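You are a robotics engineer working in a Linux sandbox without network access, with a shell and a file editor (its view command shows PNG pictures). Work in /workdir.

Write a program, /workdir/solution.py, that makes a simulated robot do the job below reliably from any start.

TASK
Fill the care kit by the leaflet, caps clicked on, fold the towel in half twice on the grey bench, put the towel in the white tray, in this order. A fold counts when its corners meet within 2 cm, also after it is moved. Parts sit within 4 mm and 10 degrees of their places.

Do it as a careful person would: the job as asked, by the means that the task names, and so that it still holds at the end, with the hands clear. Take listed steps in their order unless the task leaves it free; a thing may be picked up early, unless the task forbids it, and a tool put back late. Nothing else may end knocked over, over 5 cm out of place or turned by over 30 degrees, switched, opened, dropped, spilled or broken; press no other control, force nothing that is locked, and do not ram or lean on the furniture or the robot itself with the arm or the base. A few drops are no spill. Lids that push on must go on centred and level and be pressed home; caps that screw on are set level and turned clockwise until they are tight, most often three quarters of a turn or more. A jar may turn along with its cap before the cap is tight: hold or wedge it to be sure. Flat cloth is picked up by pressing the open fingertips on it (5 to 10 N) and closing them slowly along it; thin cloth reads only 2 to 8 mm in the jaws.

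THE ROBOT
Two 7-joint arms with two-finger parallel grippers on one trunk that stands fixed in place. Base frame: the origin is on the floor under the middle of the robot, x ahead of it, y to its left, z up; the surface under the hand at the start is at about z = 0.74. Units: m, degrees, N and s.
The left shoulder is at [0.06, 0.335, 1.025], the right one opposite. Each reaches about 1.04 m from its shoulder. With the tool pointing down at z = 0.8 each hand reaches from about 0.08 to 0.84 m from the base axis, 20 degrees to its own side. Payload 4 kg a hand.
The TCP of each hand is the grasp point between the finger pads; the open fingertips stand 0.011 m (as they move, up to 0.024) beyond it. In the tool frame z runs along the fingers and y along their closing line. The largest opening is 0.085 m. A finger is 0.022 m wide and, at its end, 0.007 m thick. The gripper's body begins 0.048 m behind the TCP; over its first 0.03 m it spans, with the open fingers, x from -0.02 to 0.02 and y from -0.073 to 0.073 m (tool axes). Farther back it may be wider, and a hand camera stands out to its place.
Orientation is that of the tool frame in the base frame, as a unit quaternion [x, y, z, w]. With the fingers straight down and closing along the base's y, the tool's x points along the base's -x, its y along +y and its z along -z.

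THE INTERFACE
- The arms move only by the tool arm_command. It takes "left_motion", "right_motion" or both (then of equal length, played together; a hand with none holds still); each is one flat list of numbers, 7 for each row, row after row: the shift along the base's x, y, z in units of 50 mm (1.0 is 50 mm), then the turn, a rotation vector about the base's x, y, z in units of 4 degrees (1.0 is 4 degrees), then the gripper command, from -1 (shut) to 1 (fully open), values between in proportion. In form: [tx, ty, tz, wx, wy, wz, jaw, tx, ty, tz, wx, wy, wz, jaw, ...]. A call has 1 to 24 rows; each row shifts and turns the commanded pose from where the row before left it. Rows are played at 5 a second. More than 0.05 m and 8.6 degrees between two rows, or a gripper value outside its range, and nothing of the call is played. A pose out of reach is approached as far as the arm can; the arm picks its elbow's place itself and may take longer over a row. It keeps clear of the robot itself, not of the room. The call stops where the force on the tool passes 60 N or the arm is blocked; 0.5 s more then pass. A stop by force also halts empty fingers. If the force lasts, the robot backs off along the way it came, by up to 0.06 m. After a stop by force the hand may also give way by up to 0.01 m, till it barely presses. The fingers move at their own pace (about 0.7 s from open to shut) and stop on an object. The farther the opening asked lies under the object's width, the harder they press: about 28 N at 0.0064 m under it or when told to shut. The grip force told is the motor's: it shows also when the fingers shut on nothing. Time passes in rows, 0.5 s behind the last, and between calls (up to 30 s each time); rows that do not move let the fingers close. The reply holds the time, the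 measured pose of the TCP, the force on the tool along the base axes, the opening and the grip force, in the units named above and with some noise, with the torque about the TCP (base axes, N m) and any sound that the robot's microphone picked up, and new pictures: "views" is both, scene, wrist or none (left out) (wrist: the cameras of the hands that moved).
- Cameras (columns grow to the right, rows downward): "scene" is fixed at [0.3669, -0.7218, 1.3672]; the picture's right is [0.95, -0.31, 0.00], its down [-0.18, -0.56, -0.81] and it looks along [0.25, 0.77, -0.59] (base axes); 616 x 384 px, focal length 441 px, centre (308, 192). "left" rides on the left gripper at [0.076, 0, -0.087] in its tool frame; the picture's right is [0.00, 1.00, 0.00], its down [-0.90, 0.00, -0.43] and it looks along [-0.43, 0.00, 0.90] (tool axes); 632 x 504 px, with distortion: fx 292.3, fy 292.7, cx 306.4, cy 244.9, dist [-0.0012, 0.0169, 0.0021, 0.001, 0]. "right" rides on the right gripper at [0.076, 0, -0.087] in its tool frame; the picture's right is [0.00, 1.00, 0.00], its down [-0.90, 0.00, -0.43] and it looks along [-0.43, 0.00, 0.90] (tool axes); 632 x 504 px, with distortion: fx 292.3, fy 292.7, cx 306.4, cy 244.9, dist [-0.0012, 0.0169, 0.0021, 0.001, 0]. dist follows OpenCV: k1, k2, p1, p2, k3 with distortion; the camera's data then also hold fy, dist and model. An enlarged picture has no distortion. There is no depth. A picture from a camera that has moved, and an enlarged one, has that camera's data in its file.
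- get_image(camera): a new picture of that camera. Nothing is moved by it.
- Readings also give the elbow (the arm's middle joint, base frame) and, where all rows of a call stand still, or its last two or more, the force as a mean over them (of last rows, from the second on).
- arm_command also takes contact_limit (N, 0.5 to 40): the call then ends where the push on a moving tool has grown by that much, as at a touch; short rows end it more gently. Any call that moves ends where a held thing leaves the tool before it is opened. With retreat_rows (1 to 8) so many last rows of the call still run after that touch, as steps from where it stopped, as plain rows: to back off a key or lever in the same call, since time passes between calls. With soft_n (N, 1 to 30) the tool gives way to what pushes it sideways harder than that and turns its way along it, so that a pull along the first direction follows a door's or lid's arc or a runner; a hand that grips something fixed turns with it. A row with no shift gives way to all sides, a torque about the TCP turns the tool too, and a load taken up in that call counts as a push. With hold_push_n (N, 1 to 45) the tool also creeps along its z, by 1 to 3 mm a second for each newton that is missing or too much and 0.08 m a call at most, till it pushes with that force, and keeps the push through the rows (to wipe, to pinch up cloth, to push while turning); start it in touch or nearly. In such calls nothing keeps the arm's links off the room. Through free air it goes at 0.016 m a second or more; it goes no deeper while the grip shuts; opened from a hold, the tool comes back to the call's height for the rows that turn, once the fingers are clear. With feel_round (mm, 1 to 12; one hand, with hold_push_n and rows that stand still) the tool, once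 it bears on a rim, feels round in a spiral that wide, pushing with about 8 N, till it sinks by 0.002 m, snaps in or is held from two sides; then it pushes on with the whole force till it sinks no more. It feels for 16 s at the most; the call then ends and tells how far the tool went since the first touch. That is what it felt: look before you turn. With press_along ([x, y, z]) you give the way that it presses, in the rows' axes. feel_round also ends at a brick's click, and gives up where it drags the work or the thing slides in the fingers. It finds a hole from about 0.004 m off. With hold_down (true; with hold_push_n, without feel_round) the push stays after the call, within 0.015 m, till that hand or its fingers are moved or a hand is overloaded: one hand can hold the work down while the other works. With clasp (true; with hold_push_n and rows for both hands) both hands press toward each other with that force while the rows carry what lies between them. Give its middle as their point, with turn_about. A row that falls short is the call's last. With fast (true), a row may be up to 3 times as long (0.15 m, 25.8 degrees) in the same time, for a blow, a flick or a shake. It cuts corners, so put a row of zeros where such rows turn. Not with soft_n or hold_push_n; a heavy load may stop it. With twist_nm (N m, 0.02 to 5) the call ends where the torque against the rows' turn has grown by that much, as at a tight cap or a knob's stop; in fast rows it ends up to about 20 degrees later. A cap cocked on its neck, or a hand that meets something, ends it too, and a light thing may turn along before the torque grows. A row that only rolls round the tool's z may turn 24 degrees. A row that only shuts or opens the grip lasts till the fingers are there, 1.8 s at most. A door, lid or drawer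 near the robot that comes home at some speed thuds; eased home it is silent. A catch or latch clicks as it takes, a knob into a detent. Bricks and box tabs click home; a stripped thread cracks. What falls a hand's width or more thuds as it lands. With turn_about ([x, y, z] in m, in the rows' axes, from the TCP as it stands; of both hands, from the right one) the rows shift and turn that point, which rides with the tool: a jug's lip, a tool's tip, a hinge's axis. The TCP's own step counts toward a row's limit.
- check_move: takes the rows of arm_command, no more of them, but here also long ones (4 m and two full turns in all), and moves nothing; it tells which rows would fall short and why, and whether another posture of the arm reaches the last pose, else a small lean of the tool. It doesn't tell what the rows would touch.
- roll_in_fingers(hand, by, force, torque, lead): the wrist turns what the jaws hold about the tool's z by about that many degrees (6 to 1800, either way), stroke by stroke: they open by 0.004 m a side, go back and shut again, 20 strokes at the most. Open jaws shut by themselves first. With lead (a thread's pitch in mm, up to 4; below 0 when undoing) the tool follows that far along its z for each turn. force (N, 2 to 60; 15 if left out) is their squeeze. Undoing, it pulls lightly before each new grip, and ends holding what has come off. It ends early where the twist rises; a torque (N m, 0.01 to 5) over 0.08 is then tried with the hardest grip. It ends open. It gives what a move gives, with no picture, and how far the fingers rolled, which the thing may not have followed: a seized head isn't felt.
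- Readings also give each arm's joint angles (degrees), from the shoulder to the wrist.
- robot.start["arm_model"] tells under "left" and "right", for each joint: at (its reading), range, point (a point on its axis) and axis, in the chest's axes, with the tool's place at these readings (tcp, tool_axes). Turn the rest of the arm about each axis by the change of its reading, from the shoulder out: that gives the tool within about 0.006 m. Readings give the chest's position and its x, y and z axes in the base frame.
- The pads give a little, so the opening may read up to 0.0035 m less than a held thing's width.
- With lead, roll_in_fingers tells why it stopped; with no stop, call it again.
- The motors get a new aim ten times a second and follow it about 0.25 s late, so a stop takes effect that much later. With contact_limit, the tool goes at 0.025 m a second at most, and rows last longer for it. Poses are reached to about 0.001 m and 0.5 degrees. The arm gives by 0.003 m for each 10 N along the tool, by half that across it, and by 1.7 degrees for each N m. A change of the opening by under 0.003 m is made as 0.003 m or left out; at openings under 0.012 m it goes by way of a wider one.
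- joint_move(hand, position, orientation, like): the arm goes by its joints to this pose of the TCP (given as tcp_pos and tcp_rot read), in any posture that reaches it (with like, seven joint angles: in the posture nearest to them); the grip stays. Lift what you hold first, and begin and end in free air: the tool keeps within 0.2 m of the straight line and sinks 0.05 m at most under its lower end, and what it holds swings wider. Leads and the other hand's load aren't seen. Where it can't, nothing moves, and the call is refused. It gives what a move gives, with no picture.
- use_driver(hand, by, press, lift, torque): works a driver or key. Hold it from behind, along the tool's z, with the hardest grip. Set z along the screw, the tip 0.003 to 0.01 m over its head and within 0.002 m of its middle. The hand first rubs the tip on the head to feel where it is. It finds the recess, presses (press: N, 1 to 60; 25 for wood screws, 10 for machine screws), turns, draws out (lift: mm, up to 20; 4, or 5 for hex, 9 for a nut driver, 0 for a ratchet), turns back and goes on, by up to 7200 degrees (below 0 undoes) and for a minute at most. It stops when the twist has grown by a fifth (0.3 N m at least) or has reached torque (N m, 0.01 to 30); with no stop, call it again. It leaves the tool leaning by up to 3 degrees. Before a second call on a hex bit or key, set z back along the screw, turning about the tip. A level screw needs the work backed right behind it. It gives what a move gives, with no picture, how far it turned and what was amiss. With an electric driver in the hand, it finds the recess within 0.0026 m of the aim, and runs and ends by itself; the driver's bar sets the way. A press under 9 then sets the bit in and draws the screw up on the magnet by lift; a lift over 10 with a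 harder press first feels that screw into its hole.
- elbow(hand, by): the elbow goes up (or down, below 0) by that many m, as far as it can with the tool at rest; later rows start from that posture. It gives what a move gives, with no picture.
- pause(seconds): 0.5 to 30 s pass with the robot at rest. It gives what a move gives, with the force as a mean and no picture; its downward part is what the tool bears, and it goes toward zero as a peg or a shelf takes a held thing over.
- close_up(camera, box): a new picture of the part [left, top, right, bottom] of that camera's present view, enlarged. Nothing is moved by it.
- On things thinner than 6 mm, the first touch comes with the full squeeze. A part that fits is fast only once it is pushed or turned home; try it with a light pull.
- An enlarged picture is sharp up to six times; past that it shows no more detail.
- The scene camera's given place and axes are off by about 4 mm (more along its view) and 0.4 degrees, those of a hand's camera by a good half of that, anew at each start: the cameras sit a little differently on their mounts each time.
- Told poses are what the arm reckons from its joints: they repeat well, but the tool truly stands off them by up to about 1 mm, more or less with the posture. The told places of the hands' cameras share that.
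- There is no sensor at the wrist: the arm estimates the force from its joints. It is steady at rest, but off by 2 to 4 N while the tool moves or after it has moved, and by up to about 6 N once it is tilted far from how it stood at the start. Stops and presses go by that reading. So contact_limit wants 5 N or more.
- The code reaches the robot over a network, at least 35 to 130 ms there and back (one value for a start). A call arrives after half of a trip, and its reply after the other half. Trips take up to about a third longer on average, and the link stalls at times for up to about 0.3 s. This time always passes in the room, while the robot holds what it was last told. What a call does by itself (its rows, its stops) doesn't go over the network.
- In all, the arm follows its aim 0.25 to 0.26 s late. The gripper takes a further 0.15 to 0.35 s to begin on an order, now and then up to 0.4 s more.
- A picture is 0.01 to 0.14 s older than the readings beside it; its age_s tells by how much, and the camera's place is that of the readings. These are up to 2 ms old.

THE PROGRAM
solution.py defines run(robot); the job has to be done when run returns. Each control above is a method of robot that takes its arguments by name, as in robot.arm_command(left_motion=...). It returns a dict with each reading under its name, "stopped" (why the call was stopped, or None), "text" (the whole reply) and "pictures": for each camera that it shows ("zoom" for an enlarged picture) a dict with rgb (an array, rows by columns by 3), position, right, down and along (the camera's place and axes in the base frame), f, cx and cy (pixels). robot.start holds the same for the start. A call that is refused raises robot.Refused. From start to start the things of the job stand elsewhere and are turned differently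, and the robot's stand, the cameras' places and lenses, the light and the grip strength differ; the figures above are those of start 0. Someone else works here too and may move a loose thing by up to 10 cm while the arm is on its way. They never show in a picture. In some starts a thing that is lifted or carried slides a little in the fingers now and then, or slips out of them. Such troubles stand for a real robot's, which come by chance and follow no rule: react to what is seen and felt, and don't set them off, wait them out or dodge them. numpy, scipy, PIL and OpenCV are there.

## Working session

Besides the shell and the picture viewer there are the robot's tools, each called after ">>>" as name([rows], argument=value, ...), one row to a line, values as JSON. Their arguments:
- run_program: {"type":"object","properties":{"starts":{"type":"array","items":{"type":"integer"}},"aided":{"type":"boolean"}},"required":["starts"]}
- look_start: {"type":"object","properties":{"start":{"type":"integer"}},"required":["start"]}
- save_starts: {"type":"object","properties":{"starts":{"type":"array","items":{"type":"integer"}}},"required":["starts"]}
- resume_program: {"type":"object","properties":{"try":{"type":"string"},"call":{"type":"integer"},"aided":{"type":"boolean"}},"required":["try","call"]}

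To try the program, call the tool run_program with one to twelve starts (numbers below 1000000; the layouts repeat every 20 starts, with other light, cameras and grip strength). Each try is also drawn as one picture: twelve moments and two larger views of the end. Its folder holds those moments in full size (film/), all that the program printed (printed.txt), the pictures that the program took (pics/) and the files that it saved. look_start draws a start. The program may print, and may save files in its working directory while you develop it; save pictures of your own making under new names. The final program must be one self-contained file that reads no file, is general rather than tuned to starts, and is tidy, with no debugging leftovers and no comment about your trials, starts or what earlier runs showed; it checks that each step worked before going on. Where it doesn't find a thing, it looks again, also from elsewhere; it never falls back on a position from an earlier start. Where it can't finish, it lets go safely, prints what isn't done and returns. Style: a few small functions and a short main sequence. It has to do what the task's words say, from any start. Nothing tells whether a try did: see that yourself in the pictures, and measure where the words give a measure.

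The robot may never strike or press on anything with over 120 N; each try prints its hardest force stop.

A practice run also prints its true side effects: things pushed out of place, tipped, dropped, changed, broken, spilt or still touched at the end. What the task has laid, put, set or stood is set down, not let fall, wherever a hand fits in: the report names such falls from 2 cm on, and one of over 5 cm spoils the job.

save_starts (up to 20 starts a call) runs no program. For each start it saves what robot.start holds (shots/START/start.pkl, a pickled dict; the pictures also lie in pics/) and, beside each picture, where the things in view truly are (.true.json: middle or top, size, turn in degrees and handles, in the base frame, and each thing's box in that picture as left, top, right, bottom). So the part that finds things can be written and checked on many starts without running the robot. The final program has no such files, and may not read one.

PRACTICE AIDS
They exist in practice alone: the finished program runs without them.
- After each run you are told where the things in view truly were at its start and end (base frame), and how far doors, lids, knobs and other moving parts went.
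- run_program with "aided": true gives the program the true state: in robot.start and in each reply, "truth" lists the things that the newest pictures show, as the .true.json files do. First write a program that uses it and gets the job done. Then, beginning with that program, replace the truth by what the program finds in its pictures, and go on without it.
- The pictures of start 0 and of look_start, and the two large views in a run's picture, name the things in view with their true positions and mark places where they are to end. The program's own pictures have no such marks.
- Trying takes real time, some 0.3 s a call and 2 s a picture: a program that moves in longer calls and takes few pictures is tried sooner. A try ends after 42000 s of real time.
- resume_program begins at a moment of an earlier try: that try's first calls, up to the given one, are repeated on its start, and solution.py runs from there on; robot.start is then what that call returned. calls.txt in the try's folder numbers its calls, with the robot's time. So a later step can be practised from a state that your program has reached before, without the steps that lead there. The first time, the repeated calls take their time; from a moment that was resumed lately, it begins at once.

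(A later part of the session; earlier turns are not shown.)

```bash
cd /workdir; sed -n 253,268p src/d_fold.py; cat src/b_kit.py
```

```text
    def take_right(self, corner):
        """The left hand pinches the right side edge up. The right hand looks at the corner that then hangs free
        from two sides, and shuts on it."""
        arms, yaw = self.arms, 270 + corner.angle
        pinch = touch_pose(corner.point(0.07 + BITE / 2, 0.028), PLY, yaw, (0.0, 0.0), BITE)
        lifted = touch_pose(corner.point(0.065, 0.028), 0.095, yaw, -35 * heading(corner.angle + 90), 0.0)
        tip = at_height(corner.point(0.03, -0.017), BENCH_Z + 0.035)

        def round_tip(back, *shifts):
            p = face_pose("right", tip, 0.0, corner.angle, 0.0, 55, -65, back)
            return [changed(p, tip + rotation(p).apply(np.add([AHEAD, 0.0, DEPTH], shift)) - fingertip(p), opening=0.07) for shift in shifts]

        wait, *views = eased("right", lambda back: round_tip(back, (0.03, 0.0, -0.13), (-0.01, 0.025, -0.07), (-0.01, -0.025, -0.07)))
        arms.move({"left": changed(pinch, 0.08 * UP), "right": wait}, step=0.05)
        self.sweep(self.press({"left": pinch}, PRESS), 0.0, {"left": -1.0})


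# ---------------------------------------------------------------- the kit

FLOOR_Z = BENCH_Z + 0.004
RIM_Z = BENCH_Z + 0.022
TRAY_HALF = np.array([0.100, 0.155])
FOAM_EDGE = 0.0422
INSIDE = TRAY_HALF - 0.0025
HOLE_Z = FLOOR_Z + 0.002
POCKET = np.array([0.0, (FOAM_EDGE - INSIDE[1]) / 2])
CLEAR_Z = FLOOR_Z + 0.108
HOVER_Z = CLEAR_Z + 0.025
JAW_PLAY = 0.014
HUES = {"red": 2, "orange": 28, "yellow": 50, "green": 124, "blue": -141, "purple": -87}


class Part:
    """A round part. Its shape is a list of rings (height, radius, colour up to the next ring), in mm.
    It goes into the foam hole at hole, in the tray's frame, or onto the part named by onto."""

    def __init__(self, name, shape, grip, hole=None, onto=None, seat=0.0):
        self.name, self.onto = name, onto
        self.rings = np.array([ring[:2] for ring in shape]) / 1000
        self.colours = [ring[2] for ring in shape]
        self.mark = next(colour for colour in self.colours if colour in HUES)
        self.height = self.rings[-1, 0]
        self.grip, self.seat = grip / 1000, seat / 1000
        self.width = 2 * self.radius(self.grip)
        self.hole = None if hole is None else np.array(hole) / 1000

    def radius(self, above):
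        """The largest radius from a height upward."""
        z, r = self.rings.T
        return max(np.interp(above, z, r), r[z >= above].max(initial=0.0)) if above < self.height else 0.0


def cap_shape(radius, height, colour):
    return [(0, radius, colour), (height - 1.3, radius, colour), (height, radius - 1.3, colour)]


PARTS = [
    Part("mist bottle", [(0, 15, "white"), (20, 15, "blue"), (46, 15, "white"), (50, 15, "white"), (55, 9.3, "white"),
                         (63, 9, "white"), (64, 6, "white"), (74, 5.6, "white")], 27, hole=(-64, 124.2)),
    Part("blower", [(0, 17.5, "black"), (20, 17.5, "black"), (30, 20.7, "black"), (40, 21, "black"), (50, 18.5, "black"),
                    (58, 12.5, "black"), (63, 6, "red"), (92, 2, "red")], 30, hole=(0, 123.7)),
    Part("dropper", [(0, 11.5, "white"), (20, 11.5, "green"), (38, 11.5, "white"), (40, 11.5, "white"), (44, 6.5, "white"),
                     (50, 6.3, "white"), (53, 3.2, "white"), (60, 1.7, "white")], 22, hole=(64, 123.8)),
    Part("swab tube", [(0, 13, "yellow"), (24, 13, "yellow"), (52, 13, "white"), (62, 13, "white")], 32, hole=(64, 70.3)),
    Part("brush", [(0, 10, "purple"), (34, 10, "purple"), (36, 7.7, "white"), (42.5, 7.5, "white"), (43, 5.7, "black"),
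                   (51, 6.4, "black"), (58, 4.2, "black")], 21, hole=(0, 68.3)),
    Part("grease pot", [(0, 16, "white"), (16, 16, "orange"), (25, 16, "white"), (27, 16, "white"), (28, 13.5, "white"),
                        (34, 13.3, "white")], 19, hole=(-64, 70.4)),
    Part("purple cap", cap_shape(10, 26, "purple"), 8, onto="brush", seat=36),
    Part("orange lid", cap_shape(16.5, 11, "orange"), 2.5, onto="grease pot", seat=28),
    Part("green cap", cap_shape(9, 20, "green"), 5, onto="dropper", seat=44),
    Part("blue cap", cap_shape(12, 24, "blue"), 7, onto="mist bottle", seat=54),
]
PART = {part.name: part for part in PARTS}


def foam_template(yaw, cell):
    """The foam with its holes and a margin round it, as a plan."""
    middle = (FOAM_EDGE + INSIDE[1]) / 2
    xy = to_frame(np.array([0.0, 0.0, yaw]), Plan((0, 0), 0.13, cell, 0.0).points)
    beyond = (np.abs(xy) - [INSIDE[0], INSIDE[1] - middle]).max(axis=-1)
    image = np.where(beyond < 0, 1.0, -1.0) * (beyond < 0.018)
    for part in PARTS:
        if part.hole is not None:
            image[np.linalg.norm(xy - part.hole + [0.0, middle], axis=-1) < part.rings[0, 1]] = 0.0
    return image.astype(np.float32), middle


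def tray_edges(tray, camera):
    """The steps from dark to light at the rim and the foam."""
    xs, ys = np.linspace(-0.085, 0.085, 30), np.linspace(-0.14, 0.14, 50)
    foam_z = FLOOR_Z if to_frame(tray, camera)[1] < FOAM_EDGE else RIM_Z
    return ([(side * INSIDE[0], y, RIM_Z, side, 0) for side in (-1, 1) for y in ys]
            + [(x, side * INSIDE[1], RIM_Z, 0, side) for side in (-1, 1) for x in xs]
            + [(x, FOAM_EDGE, foam_z, 0, -1) for x in xs])


def find_tray(picture):
    """The tray's (x, y, yaw) from its foam and rim, or None."""
    plan = Plan((0.55, -0.2), 0.7, 0.004, RIM_Z)
    rgb = balanced(picture, blur=1.5)
    foam = (np.abs(np.log(rgb[..., 2] / rgb[..., 0]) - 0.17) < 0.13) & (np.abs(rgb[..., 1] - 0.48) < 0.27)
    foam = plan.draw(picture, foam.astype(np.float32) - 0.4) * in_view(picture, project(picture, plan.points))
    guesses = []
    for yaw in range(0, 180, 4):
        template, middle = foam_template(yaw, plan.cell)
        fit = cv2.matchTemplate(foam, template / np.abs(template).sum(), cv2.TM_CCORR)
        index = np.array(np.unravel_index(fit.argmax(), fit.shape)) + len(template) // 2
        guesses += [(fit.max(), (*plan.place(index) - middle * heading(y + 90), y)) for y in (yaw, yaw + 180)]
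    fits = [fit_edges(tray_edges, [picture], np.array(tray), np.zeros(6), 0.012) for _, tray in sorted(guesses)[-4:]]
    tray, _, share = max(fits, key=lambda fit: fit[2])
    return tray if share > 0.6 else None


def colour_maps(picture):
    """For each colour's name, how much each pixel looks like it, from 0 to 1."""
    rgb = np.log(balanced(picture, blur=0.6))
    warm, lime = rgb[..., 0] - rgb[..., 1:].mean(axis=-1), 0.866 * (rgb[..., 1] - rgb[..., 2])
    hue = np.degrees(np.arctan2(lime, warm))
    vivid = np.clip((np.hypot(warm, lime) - 0.15) / 0.1, 0, 1)
    dark = np.clip((-0.75 - rgb.max(axis=-1)) / 0.3, 0, 1)
    maps = {name: vivid * np.exp(-(wrap(hue - own) / 18) ** 4) for name, own in HUES.items()}
    return dict(maps, black=dark, white=(1 - vivid) * (1 - dark))


def likeness(part, picture, feet):
    """For each foot place, how well the part's colours fit there (up to 1), and whether it is in view."""
    if "maps" not in picture:
        picture["maps"] = colour_maps(picture)
    maps = picture["maps"]
    sight = picture["position"] - feet - part.height / 2 * UP
    sight /= np.linalg.norm(sight, axis=1, keepdims=True)
    facing = np.arctan2(sight[:, 1], sight[:, 0])[:, None]

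    def seen(colour, z, r, angles):
        turn = facing + np.radians(angles)
        points = feet[:, None] + np.stack([r * np.cos(turn), r * np.sin(turn), np.full(turn.shape, z)], axis=-1)
        return sample(maps[colour], project(picture, points)).mean(axis=1)

    sums = {colour: np.zeros((2, len(feet))) for colour in part.colours}
    rings = np.vstack([part.rings, [part.height, 0.0]])
    for colour, low, high in zip(part.colours, rings, rings[1:]):
        area = np.maximum((high - low)[0] * np.linalg.norm(sight[:, :2], axis=1) - (high - low)[1] * sight[:, 2], 0.0)
        for share in (0.25, 0.75):
            sums[colour] += [area * seen(colour, *(low + share * (high - low)), [-50, -20, 20, 50]), area]
    score = np.prod([(0.1 + 0.9 * total / (area + 1e-5)) ** (0.5 if colour == "white" else 1)
                     for colour, (total, area) in sums.items()], axis=0)
    z = part.rings[part.colours.index(part.mark), 0]
    around = seen(part.mark, z, part.radius(z) + 0.005, [-90, -45, 0, 45, 90]) * 0.7
    around += seen(part.mark, part.height, part.radius(z) + 0.005, [-135, 135, 180]) * 0.3
    return score * (1 - around), in_view(picture, project(picture, feet + part.height / 2 * UP))


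def edge_field(image, soft):
    """Edges as vectors of doubled direction, so that their polarity does not count."""
    image = cv2.GaussianBlur(image.astype(np.float32), (0, 0), 1.5)
    gy, gx = np.gradient(image, axis=(0, 1))
    field = np.stack([(gx * gx - gy * gy).sum(axis=-1), (2 * gx * gy).sum(axis=-1)], axis=-1)
    size = np.sqrt(np.linalg.norm(field, axis=-1, keepdims=True))
    return field / (size * (size + soft) + 1e-9)


def fit_part(part, picture, foot, axes=((1, 0, 0), (0, 1, 0)), reach=0.006):
    """The foot's place, shifted along two axes till the part's outline lies on the picture's edges,
    and how strong those edges are (up to 1)."""
    turn = np.radians(np.arange(0, 360, 7.5))
    hidden = RIM_Z - HOLE_Z if foot[2] == HOLE_Z else 0.0
    rings = np.array([at_height(r * np.stack([np.cos(turn), np.sin(turn)], axis=1), max(z, hidden)) for z, r in part.rings])
    middle = part.height * 0.6 * UP
    pixel = np.linalg.norm(foot + middle - picture["position"]) / picture["f"] / 3
    for margin in (int(reach / pixel), 5):
        circles = project(picture, foot + rings)
        corner = np.floor(circles.min(axis=(0, 1))) - 4
        size = np.minimum(3 * (np.ceil(circles.max(axis=(0, 1))) + 4 - corner), 900).astype(int)
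        drawing = np.zeros((size[1], size[0], 8), np.float32)
        for k, colour in enumerate(part.colours):
            hull = cv2.convexHull(np.round(((circles[k:k + 2].reshape(-1, 2) - corner) * 3 - 0.5) * 16).astype(np.int32))
            drawing[cv2.fillConvexPoly(np.zeros(size[::-1], np.uint8), hull, 1, shift=4) > 0] = np.eye(8)[part.colours.index(colour)]
        template = edge_field(drawing, 1.0)
        grid = (np.moveaxis(np.indices(size + 2 * margin), 0, -1).transpose(1, 0, 2) - margin + 0.5) / 3 + corner
        fit = cv2.matchTemplate(edge_field(sample(np.sqrt(picture["rgb"].astype(np.float32)), grid), 0.25), template, cv2.TM_CCORR)
        peak = np.array(np.unravel_index(fit.argmax(), fit.shape))
        near = np.linalg.norm(np.moveaxis(np.indices(fit.shape), 0, -1) - peak, axis=-1) < 4
        shift = (np.array(ndimage.center_of_mass(near * np.maximum(fit - 0.85 * fit.max(), 1e-9)))[::-1] - margin) / 3
        slopes = (project(picture, foot + middle + 0.001 * np.array(axes)) - project(picture, foot + middle)) / 0.001
        foot = foot + np.linalg.solve(slopes.T, shift) @ np.array(axes)
    return foot, fit.max() / np.linalg.norm(template, axis=-1).sum()


def find_part(part, pictures, tray, others):
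    """Where the part stands in or round the tray, clear of the other parts' feet, or None."""
    feet = Plan(tray[:2], 0.29, 0.003, BENCH_Z).points.reshape(-1, 3)
    within = to_frame(tray, feet)
    feet[:, 2] = np.select([(np.abs(within) > TRAY_HALF).any(axis=1), within[:, 1] < FOAM_EDGE], [BENCH_Z, FLOOR_Z], RIM_Z)
    if part.hole is not None:
        feet[np.linalg.norm(within - part.hole, axis=1) < 0.004, 2] = HOLE_Z
    for foot in others:
        feet = feet[np.linalg.norm(feet[:, :2] - foot[:2], axis=1) > part.width / 2 + 0.008]
    scores, seen = np.transpose([np.hstack([likeness(part, picture, some) for some in np.array_split(feet, 3)])
                                 for picture in pictures], (1, 0, 2))
    score = np.sort(scores * seen, axis=0)[-2:].mean(axis=0)
    found = []
    for _ in range(3):
        k = score.argmax()
        fits = [fit_part(part, picture, feet[k]) for picture, visible in zip(pictures, seen[:, k]) if visible]
        if fits:
            foot, edges = max(fits, key=lambda fit: fit[1])
            found.append((score[k] * edges ** 2, foot))
        score[np.linalg.norm(feet - feet[k], axis=1) < 0.015] = 0.0
    worth, foot = max(found, key=lambda f: f[0], default=(0.0, None))
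    print("  found", part.name, [round(float(f[0]), 3) for f in found])
    return foot if worth > 0.03 else None


def see_part(part, picture, foot, **options):
    """The foot's exact place if the part stands about there, else None."""
    foot, edges = fit_part(part, picture, foot, **options)
    like, visible = likeness(part, picture, foot[None])
    print("  see", part.name, round(float(edges), 2), round(float(like[0]), 2))
    return foot if edges > 0.25 and like[0] > 0.15 else None


def grip_pose(part, foot, yaw, tilt):
    """The pose that grips a standing part, with the hand tilted toward its camera by tilt degrees."""
    p = pose(foot, yaw, tilt * heading(yaw), part.width + JAW_PLAY)
    low_corner = 0.011 * abs(np.sin(np.radians(tilt)))
    return changed(p, (part.grip + low_corner) * UP - finger_length(part.width) * rotation(p).apply(UP))


def hand_gaps(xy, grip, opening, posts):
    """For each box of a hand turned as in grip: how far above the fingertips it begins, and its level
    distance to each post (x, y, top, radius) when the fingertips stand at xy."""
    half, axes = opening / 2, np.array([-heading(grip[3]), heading(grip[3] + 90)])
    slope = np.sin(np.radians(-grip[4:6] @ axes[0]))
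    d = (posts[:, :2] - xy[..., None, :2]) @ axes.T
    for rise, out, *size in ((0.0, 0.0, 0.011, half + 0.008), (0.022, 0.0, 0.014, half + 0.018), (0.036, 0.0, 0.02, half + 0.031),
                             (0.06, 0.0, 0.02, 0.068), (0.078, 0.0, 0.05, 0.068), (0.078, 0.06, 0.05, 0.068)):
        beyond = np.abs(d - [out + (rise + 0.01) * slope, 0.0]) - size
        yield rise - out * slope - (size[0] - 0.011) * abs(slope), np.linalg.norm(np.maximum(beyond, 0.0), axis=-1) - posts[:, 3]


def low_route(part, hand, grip, source, target, posts):
    """Places for a held part's foot that lead from over source, where the hand's pose is grip,
    to over target as low as the posts allow."""
    plan = Plan((source + target) / 2, np.linalg.norm(source - target) / 2 + 0.03, 0.005, source[2])
    reach = np.linalg.norm(plan.points[..., None, :2] - posts[:, :2], axis=-1) - posts[:, 3] - part.radius(0.0)
    needed = np.max([np.where(gap < 0.009, posts[:, 2] - rise - part.grip, RIM_Z).max(axis=-1, initial=RIM_Z)
                     for rise, gap in [(-part.grip, reach), *hand_gaps(plan.points, grip, part.width, posts)]], axis=0) + 0.006
    length = stretch(hand, grip, at_height(plan.points, needed) - source)
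    awkward = (length < ARM_FOLDED) | (length > ARM_REACH)
    corners = plan.points[::2, ::2].reshape(-1, 3)[:, :2]
    heights, costs = [], 0.0
    for end in (source, target):
        cells = tuple(np.moveaxis(np.round(plan.index(np.linspace(end[:2], corners, 50))).astype(int), -1, 0))
        heights.append(needed[cells].max(axis=0))
        costs += (np.linalg.norm(corners - end[:2], axis=1) + 0.02) * (heights[-1] - FLOOR_Z) + awkward[cells].sum(axis=0)
    k = np.argmin(costs)
    return [at_height(xy, z[k]) for xy, z in zip((source, corners[k], corners[k], target), np.repeat(heights, 2, axis=0))]


class Kit:
    """Fills the kit with the right hand."""

    def __init__(self, arms):
        self.arms, self.hand = arms, "right"
        self.tray = None
        self.loose = {}
        self.placed = {}
        self.grip, self.offset = None, np.zeros(3)
        self.skews = itertools.cycle([0, 20, -20])

    def go(self, *poses, **options):
        return self.arms.go(self.hand, *[within_reach(self.hand, p) for p in poses], **options)

    def look(self, *poses, **options):
        """Move, and return the hand's picture from there."""
        self.go(*poses, rest=1, views="wrist", **options)
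        return self.arms.seen(self.hand)

    def rise(self, z):
        here = self.arms.pose[self.hand]
        if here[2] < z - 0.01:
            self.go(changed(here, z=min(here[2] + 0.04, z)), changed(here, z=z), step=0.03)

    def views_round(self, tray, distance):
        """Pictures of a place from three sides, then of both ends of the tray from low down."""
        hand, opening = self.hand, self.arms.pose[self.hand][6]
        yaws = easy_yaw(hand, tray) + np.array([-95, 0, 95]) + next(self.skews)
        if self.arms.pose[hand][3] > yaws[1]:
            yaws = yaws[::-1]
        poses = [view_pose(hand, at_height(from_frame(tray, [0.0, y]), RIM_Z), distance, yaw, lean, 16, opening)
                 for yaw, y, lean in zip(yaws, (0.0, -0.04, 0.0), (-10, -4, -10))]
        poses += [pose(at_height(from_frame(tray, [0.0, y]), HOVER_Z + distance - 0.3), yaw, opening=opening)
                  for yaw, y in ((yaws[2], -0.1), (yaws[2], 0.1), (yaws[1], 0.1))]
        self.rise(CLEAR_Z + 0.1)
        for p in poses:
            self.look(p, step=0.05)
            yield self.arms.reply["pictures"][hand]

    def survey_tray(self):
        """Find the tray, and measure it and the camera's mounting in pictures from all round it."""
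        pictures = list(self.arms.reply.get("pictures", {}).values())[::-1]
        searches = [np.array([x, y, 0.0]) for x, y in ((0.5, -0.3), (0.45, 0.0), (0.45, -0.55))]
        for _ in range(6):
            found = next((tray for tray in map(find_tray, pictures) if tray is not None), None)
            guess = self.tray if found is None else found
            if guess is None and not searches:
                break
            pictures = list(self.views_round(searches.pop(0), 0.42) if guess is None else self.views_round(guess, 0.32))
            self.tray = None
            if guess is not None:
                tray, mount, share = fit_edges(tray_edges, pictures, guess, self.arms.mount[self.hand], 0.012)
                print("survey", tray.round(4).tolist(), (mount * 1000).round(1), round(share, 2))
                if share > 0.7:
                    self.tray, self.arms.mount[self.hand] = tray, mount
                    return [remounted(picture, mount) for picture in pictures]
        raise Failed("the tray was not found")

    def survey(self):
        """Find the tray and every part that is not yet in its place."""
        pictures = self.survey_tray()
        self.loose = {}
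        for part in sorted(PARTS, key=lambda p: (p.name != "orange lid", p.onto is not None)):
            if part.name not in self.placed:
                foot = find_part(part, pictures, self.tray, self.feet().values())
                if foot is not None:
                    self.loose[part.name] = foot

    def feet(self):
        return dict(self.loose, **{name: at_height(from_frame(self.tray, p), p[2]) for name, p in self.placed.items()})

    def place_of(self, part):
        if part.onto:
            return self.feet()[part.onto] + part.seat * UP
        return at_height(from_frame(self.tray, part.hole), HOLE_Z)

    def follow_tray(self, picture):
        """Measure the tray anew. False if it is no longer where it was."""
        tray, _, share = fit_edges(tray_edges, [picture], self.tray, np.zeros(6), 0.005)
        print("  tray", ((tray - self.tray) * [1000, 1000, 1]).round(1), round(share, 2))
        if share > 0.5:
            self.tray = tray
        return share > 0.5

    def locate_tray(self):
        """Where the tray stands now. The hand comes back to where it waits."""
        waiting = self.arms.pose[self.hand]
        view = view_pose(self.hand, at_height(self.tray, RIM_Z), 0.36, easy_yaw(self.hand, self.tray), -4, 16)
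        if not self.follow_tray(self.look(view, step=0.05)):
            self.survey_tray()
            self.rise(waiting[2])
        self.go(waiting, step=0.05)
        return self.tray

    def posts(self, *without):
        """The parts as upright posts: x, y, top and radius."""
        return np.array([(*foot[:2], foot[2] + z, PART[name].radius(z - 0.005))
                         for name, foot in self.feet().items() if name not in without
                         for z in np.arange(PART[name].height, 0.0, -0.005)]).reshape(-1, 4)

    def choose_grip(self, part, source, target):
        """The yaw and tilt that reach both places and keep the hand clearest of the walls and the other parts."""
        wall = [(x, y) for x in np.linspace(-1, 1, 41) for y in (-1, 1, FOAM_EDGE / INSIDE[1])]
        wall += [(x, y) for x in (-1, 1) for y in np.linspace(-1, 1, 61)]
        posts = np.vstack([self.posts(part.name, part.onto), [(*xy, RIM_Z - 0.003, 0.0) for xy in from_frame(self.tray, wall * INSIDE)]])
        way = np.linspace(0.0, target - source, 6)
        way = np.vstack([way, way + 0.08 * UP])
        choices = []
        for yaw in easy_yaw(self.hand, source) + np.arange(-120, 121, 4.0):
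            for tilt in sorted(range(-21, 22, 3), key=abs):
                grip = grip_pose(part, source, yaw, tilt)
                length = stretch(self.hand, grip, way)
                strain = max(ARM_FOLDED + 0.006 - length.min(), length.max() + 0.004 - ARM_REACH, 0.0)
                if strain == 0.0:
                    break
            gap = min(gap[posts[:, 2] > foot[2] + part.grip + rise - 0.003].min(initial=0.012)
                      for foot in (source, target) for rise, gap in hand_gaps(foot, grip, grip[6], posts))
            choices.append((gap - 10 * strain - 3e-4 * abs(tilt) - 1e-5 * abs(yaw - self.arms.pose[self.hand][3]), yaw, tilt))
        print("  grip", np.round(max(choices), 4).tolist())
        return max(choices)[1:]

    def holds(self, part):
        return abs(self.arms.width(self.hand) - part.width) < 0.004

    def holding(self, foot):
        """The pose that has the held part's foot at a place."""
        return np.r_[foot - rotation(self.grip).apply(self.offset), self.grip[3:]]

    def pick(self, part):
        """Look at the part from above and again between the fingers, then grip it. Returns its place."""
        foot = self.loose[part.name]
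        turn = self.choose_grip(part, foot, self.place_of(part))
        self.rise(HOVER_Z)
        foot = see_part(part, self.look(changed(grip_pose(part, foot, *turn), z=HOVER_Z), step=0.05), foot)
        if foot is None:
            return None
        grip = grip_pose(part, foot, *turn)
        self.go(changed(grip, 0.05 * UP), step=0.03)
        picture = self.look(grip, step=0.01, contact_limit=10)
        foot = None if self.arms.reply["stopped"] else see_part(part, picture, foot, reach=0.004)
        if foot is None:
            return None
        self.grip = changed(grip, opening=part.width - 0.007)
        self.go(self.grip)
        self.offset = rotation(grip).inv().apply(foot - self.arms.position(self.hand)) * [1, 0, 1]
        return foot if self.holds(part) else None

    def carry(self, part, source, target):
        """Take the held part from over one place to over another. Returns the picture from there."""
        route = low_route(part, self.hand, self.holding(source), source, target, self.posts(part.name))
        print("  route", [round(float(p[2] - FLOOR_Z), 3) for p in route[1:3]])
        return self.look(*map(self.holding, route), step=0.02)

    def aim(self, part, picture):
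        """Where the held part's foot has to go, by the picture from just over its place; None if
        the part is askew in the fingers or the place is not there."""
        turn = rotation(self.arms.pose[self.hand])
        held = self.arms.position(self.hand) + turn.apply(self.offset)
        seen = see_part(part, picture, held, axes=(turn.apply([0, 1, 0]), UP), reach=0.01)
        if seen is None or not self.follow_tray(picture):
            return None
        target = self.place_of(part)
        if part.onto:
            base = see_part(PART[part.onto], picture, self.feet()[part.onto], reach=0.003)
            target = target if base is None else base + part.seat * UP
        print("  aim", (turn.inv().apply([seen - held, target - self.place_of(part)]) * 1000).round(1).tolist())
        self.note(part, target - seen)
        return target - (seen - held) * [1, 1, seen[2] < held[2] - 0.003]

    def note(self, part, shift):
        pass

    def lower(self, goal, force, step=0.004):
        """Go down to a touch. Returns how far above the goal that was."""
        self.go(changed(goal, -0.006 * UP), step=step, contact_limit=force)
        return self.arms.position(self.hand)[2] - goal[2]

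    def snapped(self):
        return "snap" in self.arms.reply["text"]

    def put(self, part, target):
        """Lower the held part into its hole or onto its neck. Returns whether it went home."""
        goal = self.holding(target)
        self.go(changed(goal, z=self.arms.pose[self.hand][2]))
        above = self.lower(goal, 7)
        print("  above", round(above, 4))
        if above > 0.006:
            self.go(self.arms.pose[self.hand], rest=2, hold_push_n=8, feel_round=4, press_along=[0.0, 0.0, -1.0])
            self.arms.sync(self.hand)
            print("  felt")
        if part.onto and not self.snapped():
            self.lower(changed(self.arms.pose[self.hand], z=goal[2] - 0.008), 15, 0.002)
        return self.snapped() or not part.onto

    def release(self, part):
        """Let go and go up. Returns the picture from there."""
        self.go(changed(self.arms.pose[self.hand], opening=part.width + JAW_PLAY))
        here = self.arms.pose[self.hand]
        return self.look(changed(here, 0.04 * UP), changed(here, z=HOVER_Z), step=0.03)

    def press(self, part):
        """Press a cap home with the shut fingertips. Returns whether it clicked."""
        top = within_reach(self.hand, pose(self.place_of(part) + (part.height + finger_length(0.0)) * UP, self.grip[3], opening=0.0))
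        top[:2] -= finger_length(0.0) * rotation(top).apply(UP)[:2]
        self.go(changed(top, z=HOVER_Z), rest=1)
        self.go(changed(top, 0.015 * UP), step=0.02)
        for force in (30, 40):
            self.lower(changed(top, -0.025 * UP), force, 0.003)
            if self.snapped():
                break
        clicked = self.snapped()
        self.rise(HOVER_Z)
        return clicked

    def fit(self, part):
        """One try at bringing a part to its place, checked by eye."""
        source = self.pick(part)
        if source is None:
            self.release(part)
            return False
        picture = self.carry(part, source, self.place_of(part))
        target = self.aim(part, picture) if self.holds(part) else None
        if target is None:
            if self.holds(part):
                self.carry(part, self.place_of(part), source)
                self.lower(self.holding(source), 7)
            self.release(part)
            return False
        del self.loose[part.name]
        home = self.put(part, target)
        picture = self.release(part)
        self.follow_tray(picture)
        foot = see_part(part, picture, self.place_of(part))
        if foot is None or np.linalg.norm(foot - self.place_of(part)) > 0.004 or not (home or self.press(part)):
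            return False
        self.placed[part.name] = np.r_[to_frame(self.tray, foot), foot[2]]
        return True

    def fill(self):
        self.survey()
        for part in PARTS:
            for _ in range(4):
                print(part.name)
                if part.name in self.loose and self.fit(part):
                    break
                self.survey()
            else:
                raise Failed(f"the {part.name} is not in its place")
```

```bash
cd /workdir; cat exp_towel11.py; cat dev.py; cat pe.py; cat z2.py; cat smoke_towel.py; cat build.sh
```

```text
import sys; sys.path.insert(0,'/workdir')
import os, sol, dev, json, pickle, glob
from sol import *
dev.install(sol)
CFG={}
def corners(self):
    t=dev.truth(self.arms.reply,'towel') or dev.PICS.get('truth')
    return np.array(t['own_corners'])
def nearest(self,p):
    c=corners(self); return c[np.linalg.norm(c-p,axis=1).argmin()]
def in_tool(p,c): return rotation(p).inv().apply(c-fingertip(p))
mm=lambda v:(np.asarray(v)*1000).round().astype(int).tolist()
# tag: (hand whose fingertips the scene camera enlarges or 'c' for the corners, hand cameras to take)
SHOTS={'lifted':('left',[]),'flank':(None,[]),'gripped':('left',[]),'FOLD1':(None,[]),'FOLD2':(None,[]),'over':(None,['left']),'look':(None,[]),'END':('c',[]),
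       'overtray':('right',[]),'laid':('right',[]),'off':('c',[]),'find':(None,[]),'arc':(None,[]),'arc2':('left',[]),'straddled':('right',[]),'hung':('right',[]),
       'freed':('c',['right']),'unpinched':('c',['right']),'patted':('c',['right'])}
def note(self,tag,value=None):
    arms=self.arms; c=corners(self); arms.mount['scene']=np.zeros(6); CFG['towel']=self
    if tag=='tip': return dev.log('   flank err',mm(value-nearest(self,value)))
    if tag.endswith(' off'):
        p=arms.pose[tag.split()[0]]; d=np.linalg.norm(c-fingertip(p),axis=1)
        return dev.log('   ',tag,[mm(in_tool(p,k)) for k in c[d<max(0.1,d.min()+1e-6)]])
    if tag=='near':
        b=c[np.argsort(c[:,2])[:2]]; b=b[np.argsort(-b[:,1])]
        return dev.log('   near err',[(mm(value[h][0]-b[k,:2]),'z',mm(b[k,2]-0.74),'gap',mm(value[h][1])) for k,h in enumerate(HANDS)],mm(np.linalg.norm(value['left'][0]-value['right'][0])))
    if tag=='stack':
        return dev.log('   stack err',[mm(value-k[:2]) for k in c[np.argsort(c[:,1])[:2]]])
    dev.note(self,tag); tag=tag.split()[0]
    if tag=='look':
        CFG.setdefault('t0',arms.reply['t'])
        if arms.reply['t']-CFG['t0']>LIMIT: raise Failed('dev time limit')
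    if tag not in SHOTS: return
    who,cams=SHOTS[tag]; pics={h:p for h,p in (arms.reply.get('pictures') or {}).items() if h in HANDS}; zoom={}
    if who:
        point=c.mean(axis=0) if who=='c' else fingertip(arms.pose[who])-0.04*UP
        zoom['scene']=arms.close_up('scene',arms.robot.start['pictures']['scene'],point,0.16)
    for h in cams:
        if h not in pics: pics[h]=arms.robot.get_image(camera=h)['pictures'][h]
    n=len(glob.glob('snap_*.pkl'))
    pickle.dump(dict(tag=tag,t=arms.reply['t'],wide={h:remounted(p,arms.mount[h]) for h,p in pics.items()},zoom=zoom,corners=c,pose={h:p.copy() for h,p in arms.pose.items()}),open(f'snap_{n:02d}_{tag}.pkl','wb'))
Towel.note=note
real_survey=Towel.survey_bench
def survey_bench(self):
    dev.log('KIT done',self.arms.reply['t'],CFG['v']); real_survey(self)
Towel.survey_bench=survey_bench
real_second=Towel.second_fold
Towel.second_fold=lambda self:real_second(self,*CFG['v'][:2])
real_flatten=Towel.flatten
def flatten(self,corner,diagonal):
    if CFG['v'][2]: return real_flatten(self,corner,diagonal)
    for s in (0.055,0.018): self.pat(corner+s*heading(diagonal),0.004,diagonal+180)
Towel.flatten=flatten
real_lay_in=Towel.lay_in
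def lay_in(self,tray):
    real_lay_in(self,tray); arms=self.arms; c=from_frame(tray,POCKET)
    arms.go('right',within_reach('right',changed(arms.pose['right'],z=BENCH_Z+0.17)))
    arms.go('right',within_reach('right',view_pose('right',at_height(c,BENCH_Z),0.3,arms.pose['right'][3],0,20)),rest=1,views='wrist')
    self.note('END'); dev.log('in tray',mm(to_frame(tray,corners(self))-POCKET))
Towel.lay_in=lay_in
if not os.environ.get('SMOKE'): Kit.fill=Kit.survey_tray
def run(robot):
    s=dev.start_no(); dev.watch(robot,None); dev.count_pics(robot); CFG.clear(); k=STARTS.index(s) if s in STARTS else s
    CFG.update(v=((0.055,0.07)[k%2],k//2%2==1,k//4!=1))
    sol.run(robot)
LIMIT=150
STARTS=[120,121,122,123,124,125,126,127,128,130,133,138]
import time, json, glob, os, sys, numpy as np, cv2
T0=time.time()
LOG=open('log.txt','a') if 'runs/' in os.getcwd() else sys.stdout
def log(*a):
    print(*a,file=LOG,flush=True)
def truth(r,name,key='centre'):
    for x in r.get('truth') or []:
        if x['name']==name and key in x: return x
def note(self,tag):
    r=self.arms.reply; t=truth(r,'towel')
    log(f"{tag:10s} t{r['t']:.1f} real{time.time()-T0:.0f} stop={str(r['stopped'])[:40]}",*[f"|{h[0]} {np.round(r[h+'_tcp_pos'],3).tolist()} F{r[h+'_force']} w{r[h+'_gripper_width']*1000:.1f}" for h in('left','right')])
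    if t: log('     ',(np.array(t['own_corners'])*1000-[0,0,740]).round().astype(int).tolist(),t['lies_open'],t['top_z'])
def loadpic(f):
    d=json.load(open(f[:-4]+'.json')); d={k:(np.array(v) if isinstance(v,list) else v) for k,v in d.items()}
    d['rgb']=cv2.imread(f)[:,:,::-1].copy(); return d
def start_no():
    return int(os.getcwd().split('start')[-1])
BENCH={0:(.748,-.236),1:(.648,-.286),2:(.698,-.336),3:(.748,-.336),4:(.698,-.286),5:(.598,-.336),6:(.748,-.186),7:(.798,-.386),8:(.598,-.336),9:(.748,-.236),10:(.598,-.386),11:(.598,-.386),12:(.598,-.336),13:(.698,-.336),14:(.698,-.286),15:(.648,-.336),16:(.748,-.336),17:(.748,-.236),18:(.648,-.186),19:(.648,-.286)}
def install(sol):
    sol.print=log
    if hasattr(sol,'Towel'): sol.Towel.note=note
    if hasattr(sol,'Kit'): sol.Kit.note=kitnote
    play=sol.Arms.play
    def p(self,paths,**o):
        why=play(self,paths,**o)
        if why and 'as was asked' not in why:
            log('!!',why,{h:np.round(v[-1],3).tolist() for h,v in paths.items()}); (lambda *a: None)('!!',[l for l in self.reply['text'].split('\n') if not any(k in l for k in('chest','torque','elbow:','grip','tcp_rot'))])
        return why
    sol.Arms.play=p
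def watch(robot,arms):
    """log every call with a sound, and things that moved while not held (aided only)"""
    TR={t['name']:t for t in robot.start.get('truth') or [] if 'centre' in t}; HELD={}
    cmd=robot.arm_command; JL=open('joints.jsonl','a')
    def arm_command(**k):
        r=cmd(**k)
        JL.write(json.dumps({'t':r['t'],'stop':r['stopped'],'opt':{a:b for a,b in k.items() if 'motion' not in a},'rows':max(len(v) for a,v in k.items() if 'motion' in a)//7,**{h:{'p':r[h+'_tcp_pos'],'q':r[h+'_tcp_rot'],'j':r[h+'_joint angles'],'e':r[h+'_elbow'],'f':r[h+'_force'],'w':r[h+'_gripper_width']} for h in('left','right') if h+'_motion' in k},'text':r['text'].split('\n')[:2]})+'\n'); JL.flush()
        snd=[l for l in r['text'].split('\n') if 'heard' in l]
        if snd: log('   ',snd,r['t'])
        for t in r.get('truth') or []:
            if 'centre' not in t or t['name']=='towel': continue
            old=TR.get(t['name']); TR[t['name']]=t; n=t['name']
            rel=np.subtract(t['centre'],r['right_tcp_pos'])
            if np.linalg.norm(rel[:2])<0.012 and r['right_grip_force']>8: TR[n]=None
            elif old and np.linalg.norm(np.subtract(old['centre'],t['centre']))>0.003: log('  MOVED',n,old['centre'],t['centre'],old['yaw'],t['yaw'],t['tilt'],'t',r['t'],'tcp',r['right_tcp_pos'])
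        return r
    robot.arm_command=arm_command

def kitnote(self,part,shift):
    import kd,sol
    r=self.arms.reply; a=truth(r,kd.NAMES[part.name])
    if not a: return
    if part.onto: b=np.array(truth(r,kd.NAMES[part.onto])['centre'][:2])
    else: return log('  true tilt',a['tilt'])
    R=sol.rotation(self.arms.pose['right']).inv()
    log('  aimerr',(R.apply(sol.at_height(shift[:2]-(b-a['centre'][:2]),0.))*1000).round(1)[:2].tolist(),a['tilt'])

PICS={}
def count_pics(robot):
    """keep the newest truth, so that pictures can be paired with it"""
    for name in('arm_command','get_image','close_up'):
        def wrap(f):
            def g(**k):
                r=f(**k)
                if r.get('pictures'): PICS.update(r['pictures']); PICS['truth']=truth(r,'towel') or PICS.get('truth')
                return r
            return g
        setattr(robot,name,wrap(getattr(robot,name)))
def snap(arms,tag,hand,corner,out):
    import pickle
    n=len(glob.glob('snap_*.pkl'))
    pickle.dump(dict(tag=tag,hand=hand,corner=corner,out=out,wide=PICS[hand],zoom=PICS['zoom'],truth=truth(arms.reply,'towel')),open(f'snap_{n:02d}.pkl','wb'))
"""pair errors at the stages"""
import sys,glob,pickle,numpy as np,itertools
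for d in sorted(glob.glob(f'runs/{sys.argv[1]}_start*')):
    out=[]; L=open(d+'/log.txt').read().split('\n'); k=0
    for i,l in enumerate(L):
        tag=l.split(' ')[0]
        if ' real' not in l or tag not in('off','landed','over','patted','laid','freed','unpinched','straddled','hung','END','ironed'): continue
        try: c=np.array(eval(L[i+1].strip().split(']]')[0]+']]'))
        except Exception: continue
        if tag=='landed': k=1; continue
        if tag=='over': k=2
        if k==1:
            i=np.argsort(c[:,1]); a=lambda p:(lambda q:(c[q[1]]-c[q[0]]).round().astype(int).tolist())(sorted(p,key=lambda j:c[j,2]))
            out.append(f"F1 L{a(i[2:])} R{a(i[:2])}")
        elif k==2:
            m=max(np.linalg.norm(a-b) for a,b in itertools.combinations(c,2)); m2=max(np.linalg.norm((a-b)[:2]) for a,b in itertools.combinations(c,2))
            out.append(f"{tag[:5]} {m:.0f}/{m2:.0f}")
    print(d.split('_start')[-1],' | '.join(out).replace(', ',','))
"""z2.py ncols width  RUN_start:tag:cam[:w] ...  (tag may be regex; cam scene/left/right; w = wide picture)"""
import sys,glob,pickle,re,numpy as np,cv2
from sol import project
cols,W=int(sys.argv[1]),int(sys.argv[2]); tiles=[]
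for a in sys.argv[3:]:
    run,tag,cams,*w=a.split(':')
    r,ss=run.split('_')
    for s in ss.split(','):
      for f in sorted(glob.glob(f'runs/{r}_start{s}/snap_*.pkl')):
        name=f.split('snap_')[-1][:-4]
        if not re.fullmatch(r'(\d+_)?('+tag+')(_\\w+)?',name): continue
        d=pickle.load(open(f,'rb'))
        for cam in cams.split(','):
            p=d['wide' if w else 'zoom'].get(cam)
            if p is None: continue
            im=p['rgb'][:,:,::-1].copy(); k=W/im.shape[1]; im=cv2.resize(im,(W,int(W*0.8)),interpolation=cv2.INTER_AREA); ky=im.shape[0]/p['rgb'].shape[0]
            for j,(u,v) in enumerate(project(p,d['corners'])):
                if abs(u)<5000 and abs(v)<5000: cv2.circle(im,(int(u*k),int(v*ky)),2,[(0,0,255),(0,255,0),(255,0,0),(255,0,255)][j],-1)
            cv2.putText(im,f'{s} {name} {cam[0]}',(3,12),0,0.42,(0,0,0),3); cv2.putText(im,f'{s} {name} {cam[0]}',(3,12),0,0.42,(255,255,255),1)
            tiles.append(im)
while len(tiles)%cols: tiles.append(tiles[0]*0)
cv2.imwrite('viz/a.png',np.vstack([np.hstack(tiles[i:i+cols]) for i in range(0,len(tiles),cols)]))
print(len(tiles))
import sys; sys.path.insert(0,'/workdir'); import os, importlib, builtins
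import numpy as np, fake, sol, dev
os.environ['SMOKE']='1'; ex=importlib.import_module(sys.argv[1])
from sol import *
from truth import things
play=Arms.play; worst=[]
def body(q):
    w=q[6]/2; pts=[]
    for z,x,y in((finger_length(q[6]),0.011,w+0.007),(0.0,0.011,w+0.009),(-0.02,0.014,w+0.02),(-0.035,0.018,w+0.03),(-0.05,0.02,max(w+0.03,0.05)),(-0.075,0.02,0.065),(-0.1,0.038,0.06)):
        pts+=[(a*x,b*y,z) for a in(-1,0,1) for b in(-1,1)]+([(a*x,0,z) for a in(-1,1)] if z<-0.04 else [(a*x,b*w,z) for a in(-1,1) for b in(-1,1)])
    for z in np.arange(-0.12,-0.36,-0.03): pts+=[(0.046*np.cos(a),0.046*np.sin(a),z) for a in np.arange(0,6.28,0.6)]
    pts+=[(x,y,z) for x in(0.06,0.095) for y in(-0.025,0,0.025) for z in(-0.08,-0.12)]
    return q[:3]+rotation(q).apply(pts)
gaps={}; lows={}
def p(self,paths,**o):
    for k in range(len(next(iter(paths.values())))):
        a,b=[body(paths[h][k] if h in paths else self.pose[h]) for h in HANDS]
        d=np.linalg.norm(a[:,None]-b,axis=-1).min()
        if d<0.04 and not o.get('contact_limit'): gaps[TAG[0]]=min(gaps.get(TAG[0],1),round(float(d),3))
        bx,by=dev.BENCH[dev.start_no()%20]
        for h,c in(('l',a),('r',b)):
            c=c[(c[:,0]>bx-0.396)&(c[:,1]<by+0.6425)]
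            if len(c) and c[:,2].min()<0.742: lows[TAG[0]+h]=min(lows.get(TAG[0]+h,1),round(float(c[:,2].min())-0.74,3))
    if o.get('contact_limit')==5: paths={h:v[:1] for h,v in paths.items()}
    for h,v in paths.items():
        for q in v:
            L=stretch(h,q)
            if stretch(h,q,-UPPER_ARM*UP)<0.33 and np.linalg.norm(q[4:6])>40: worst.append((TAG[0]+'^',h,round(float(stretch(h,q,-UPPER_ARM*UP)),3)))
            if L<0.255 or L>0.722: worst.append((TAG[0],h,round(float(L),3)))
    return play(self,paths,**o)
Arms.play=p; TAG=['']
sol.lowest_point=lambda p,w,place,r:project(p,place)
def rect(lo,hi):
    lo,hi=np.array(lo),np.array(hi); plan=Plan((lo+hi)/2,0.3,0.001,0.74); return outline(plan,((plan.points[...,:2]>lo)&(plan.points[...,:2]<hi)).all(axis=-1).astype(float))
def shape(self,picture,centre,half):
    import inspect
    fn=[f.function for f in inspect.stack()[1:5]]; x=self.spot[0]-0.136; y=self.spot[1]
    if 'locate' in fn:
        self.k=getattr(self,'k',0)+1
        return rect(self.spot-[0.1,0.12],self.spot+[0.1,0.12]) if self.k==1 else rect((x,y-0.148),(x+0.28,y+0.148))
    if 'take_over_edge' in fn:
        x0=max(0.31,self.front+0.05,x)
        return rect((x0,self.left-0.27),(x0+0.15,self.left+0.027))
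    if 'pick_folded' in fn: return rect((x,self.left-0.265),(x+0.148,self.left-0.117))
    if 'second_fold' in fn: return rect((x,y-0.148),(x+0.148,y+0.148)) if ('look' in fn or 'find' in fn) else rect((x,self.left-0.265),(x+0.148,self.left-0.117))
    return rect((x,y-0.148),(x+0.28,y+0.148))
Towel.shape=shape
for k in THICKNESS: THICKNESS[k]=(0,1)
real_note=Towel.note
def nt(self,tag,value=None):
    TAG[0]=tag
    if os.getcwd().endswith('start0'): real_note(self,tag,value)
Towel.note=nt
def bench(self):
    bx,by=dev.BENCH[dev.start_no()%20]; self.front,self.left=bx-0.396,by+0.6425
    self.spot=np.array([np.clip(0.36,self.front+0.035,self.front+0.085)+TOWEL_SIDE/2,self.left-0.17])
Towel.survey_bench=bench
def fill(self): self.tray=TRAY
Kit.fill=fill; Kit.follow_tray=lambda s,p:True
for n in map(int,sys.argv[2:]):
    os.chdir('/workdir'); T=things(n); tr=T['white tray']
    for yaw in (tr['yaw'],tr['yaw']+180):
        f=np.r_[tr['centre'][:2],yaw]
        if to_frame(f,T['blue mist cap']['centre'])[1]<0: TRAY=f
    os.makedirs(f'/tmp/fake_start{n}',exist_ok=True); os.chdir(f'/tmp/fake_start{n}')
    f=fake.Fake(n); dev.LOG=open('log.txt','w'); worst.clear(); gaps.clear(); lows.clear()
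    ex.run(f)
    w={}
    for tag,h,L in worst: w.setdefault((tag,h),[]).append(L)
    builtins.print(n,f.n,round(f.r['t']),{k:(min(v),max(v)) for k,v in w.items()},'GAPS',gaps,'LOW',lows,TAG)
#!/bin/sh
cd /workdir; cat src/[a-z]_*.py > sol.py
```

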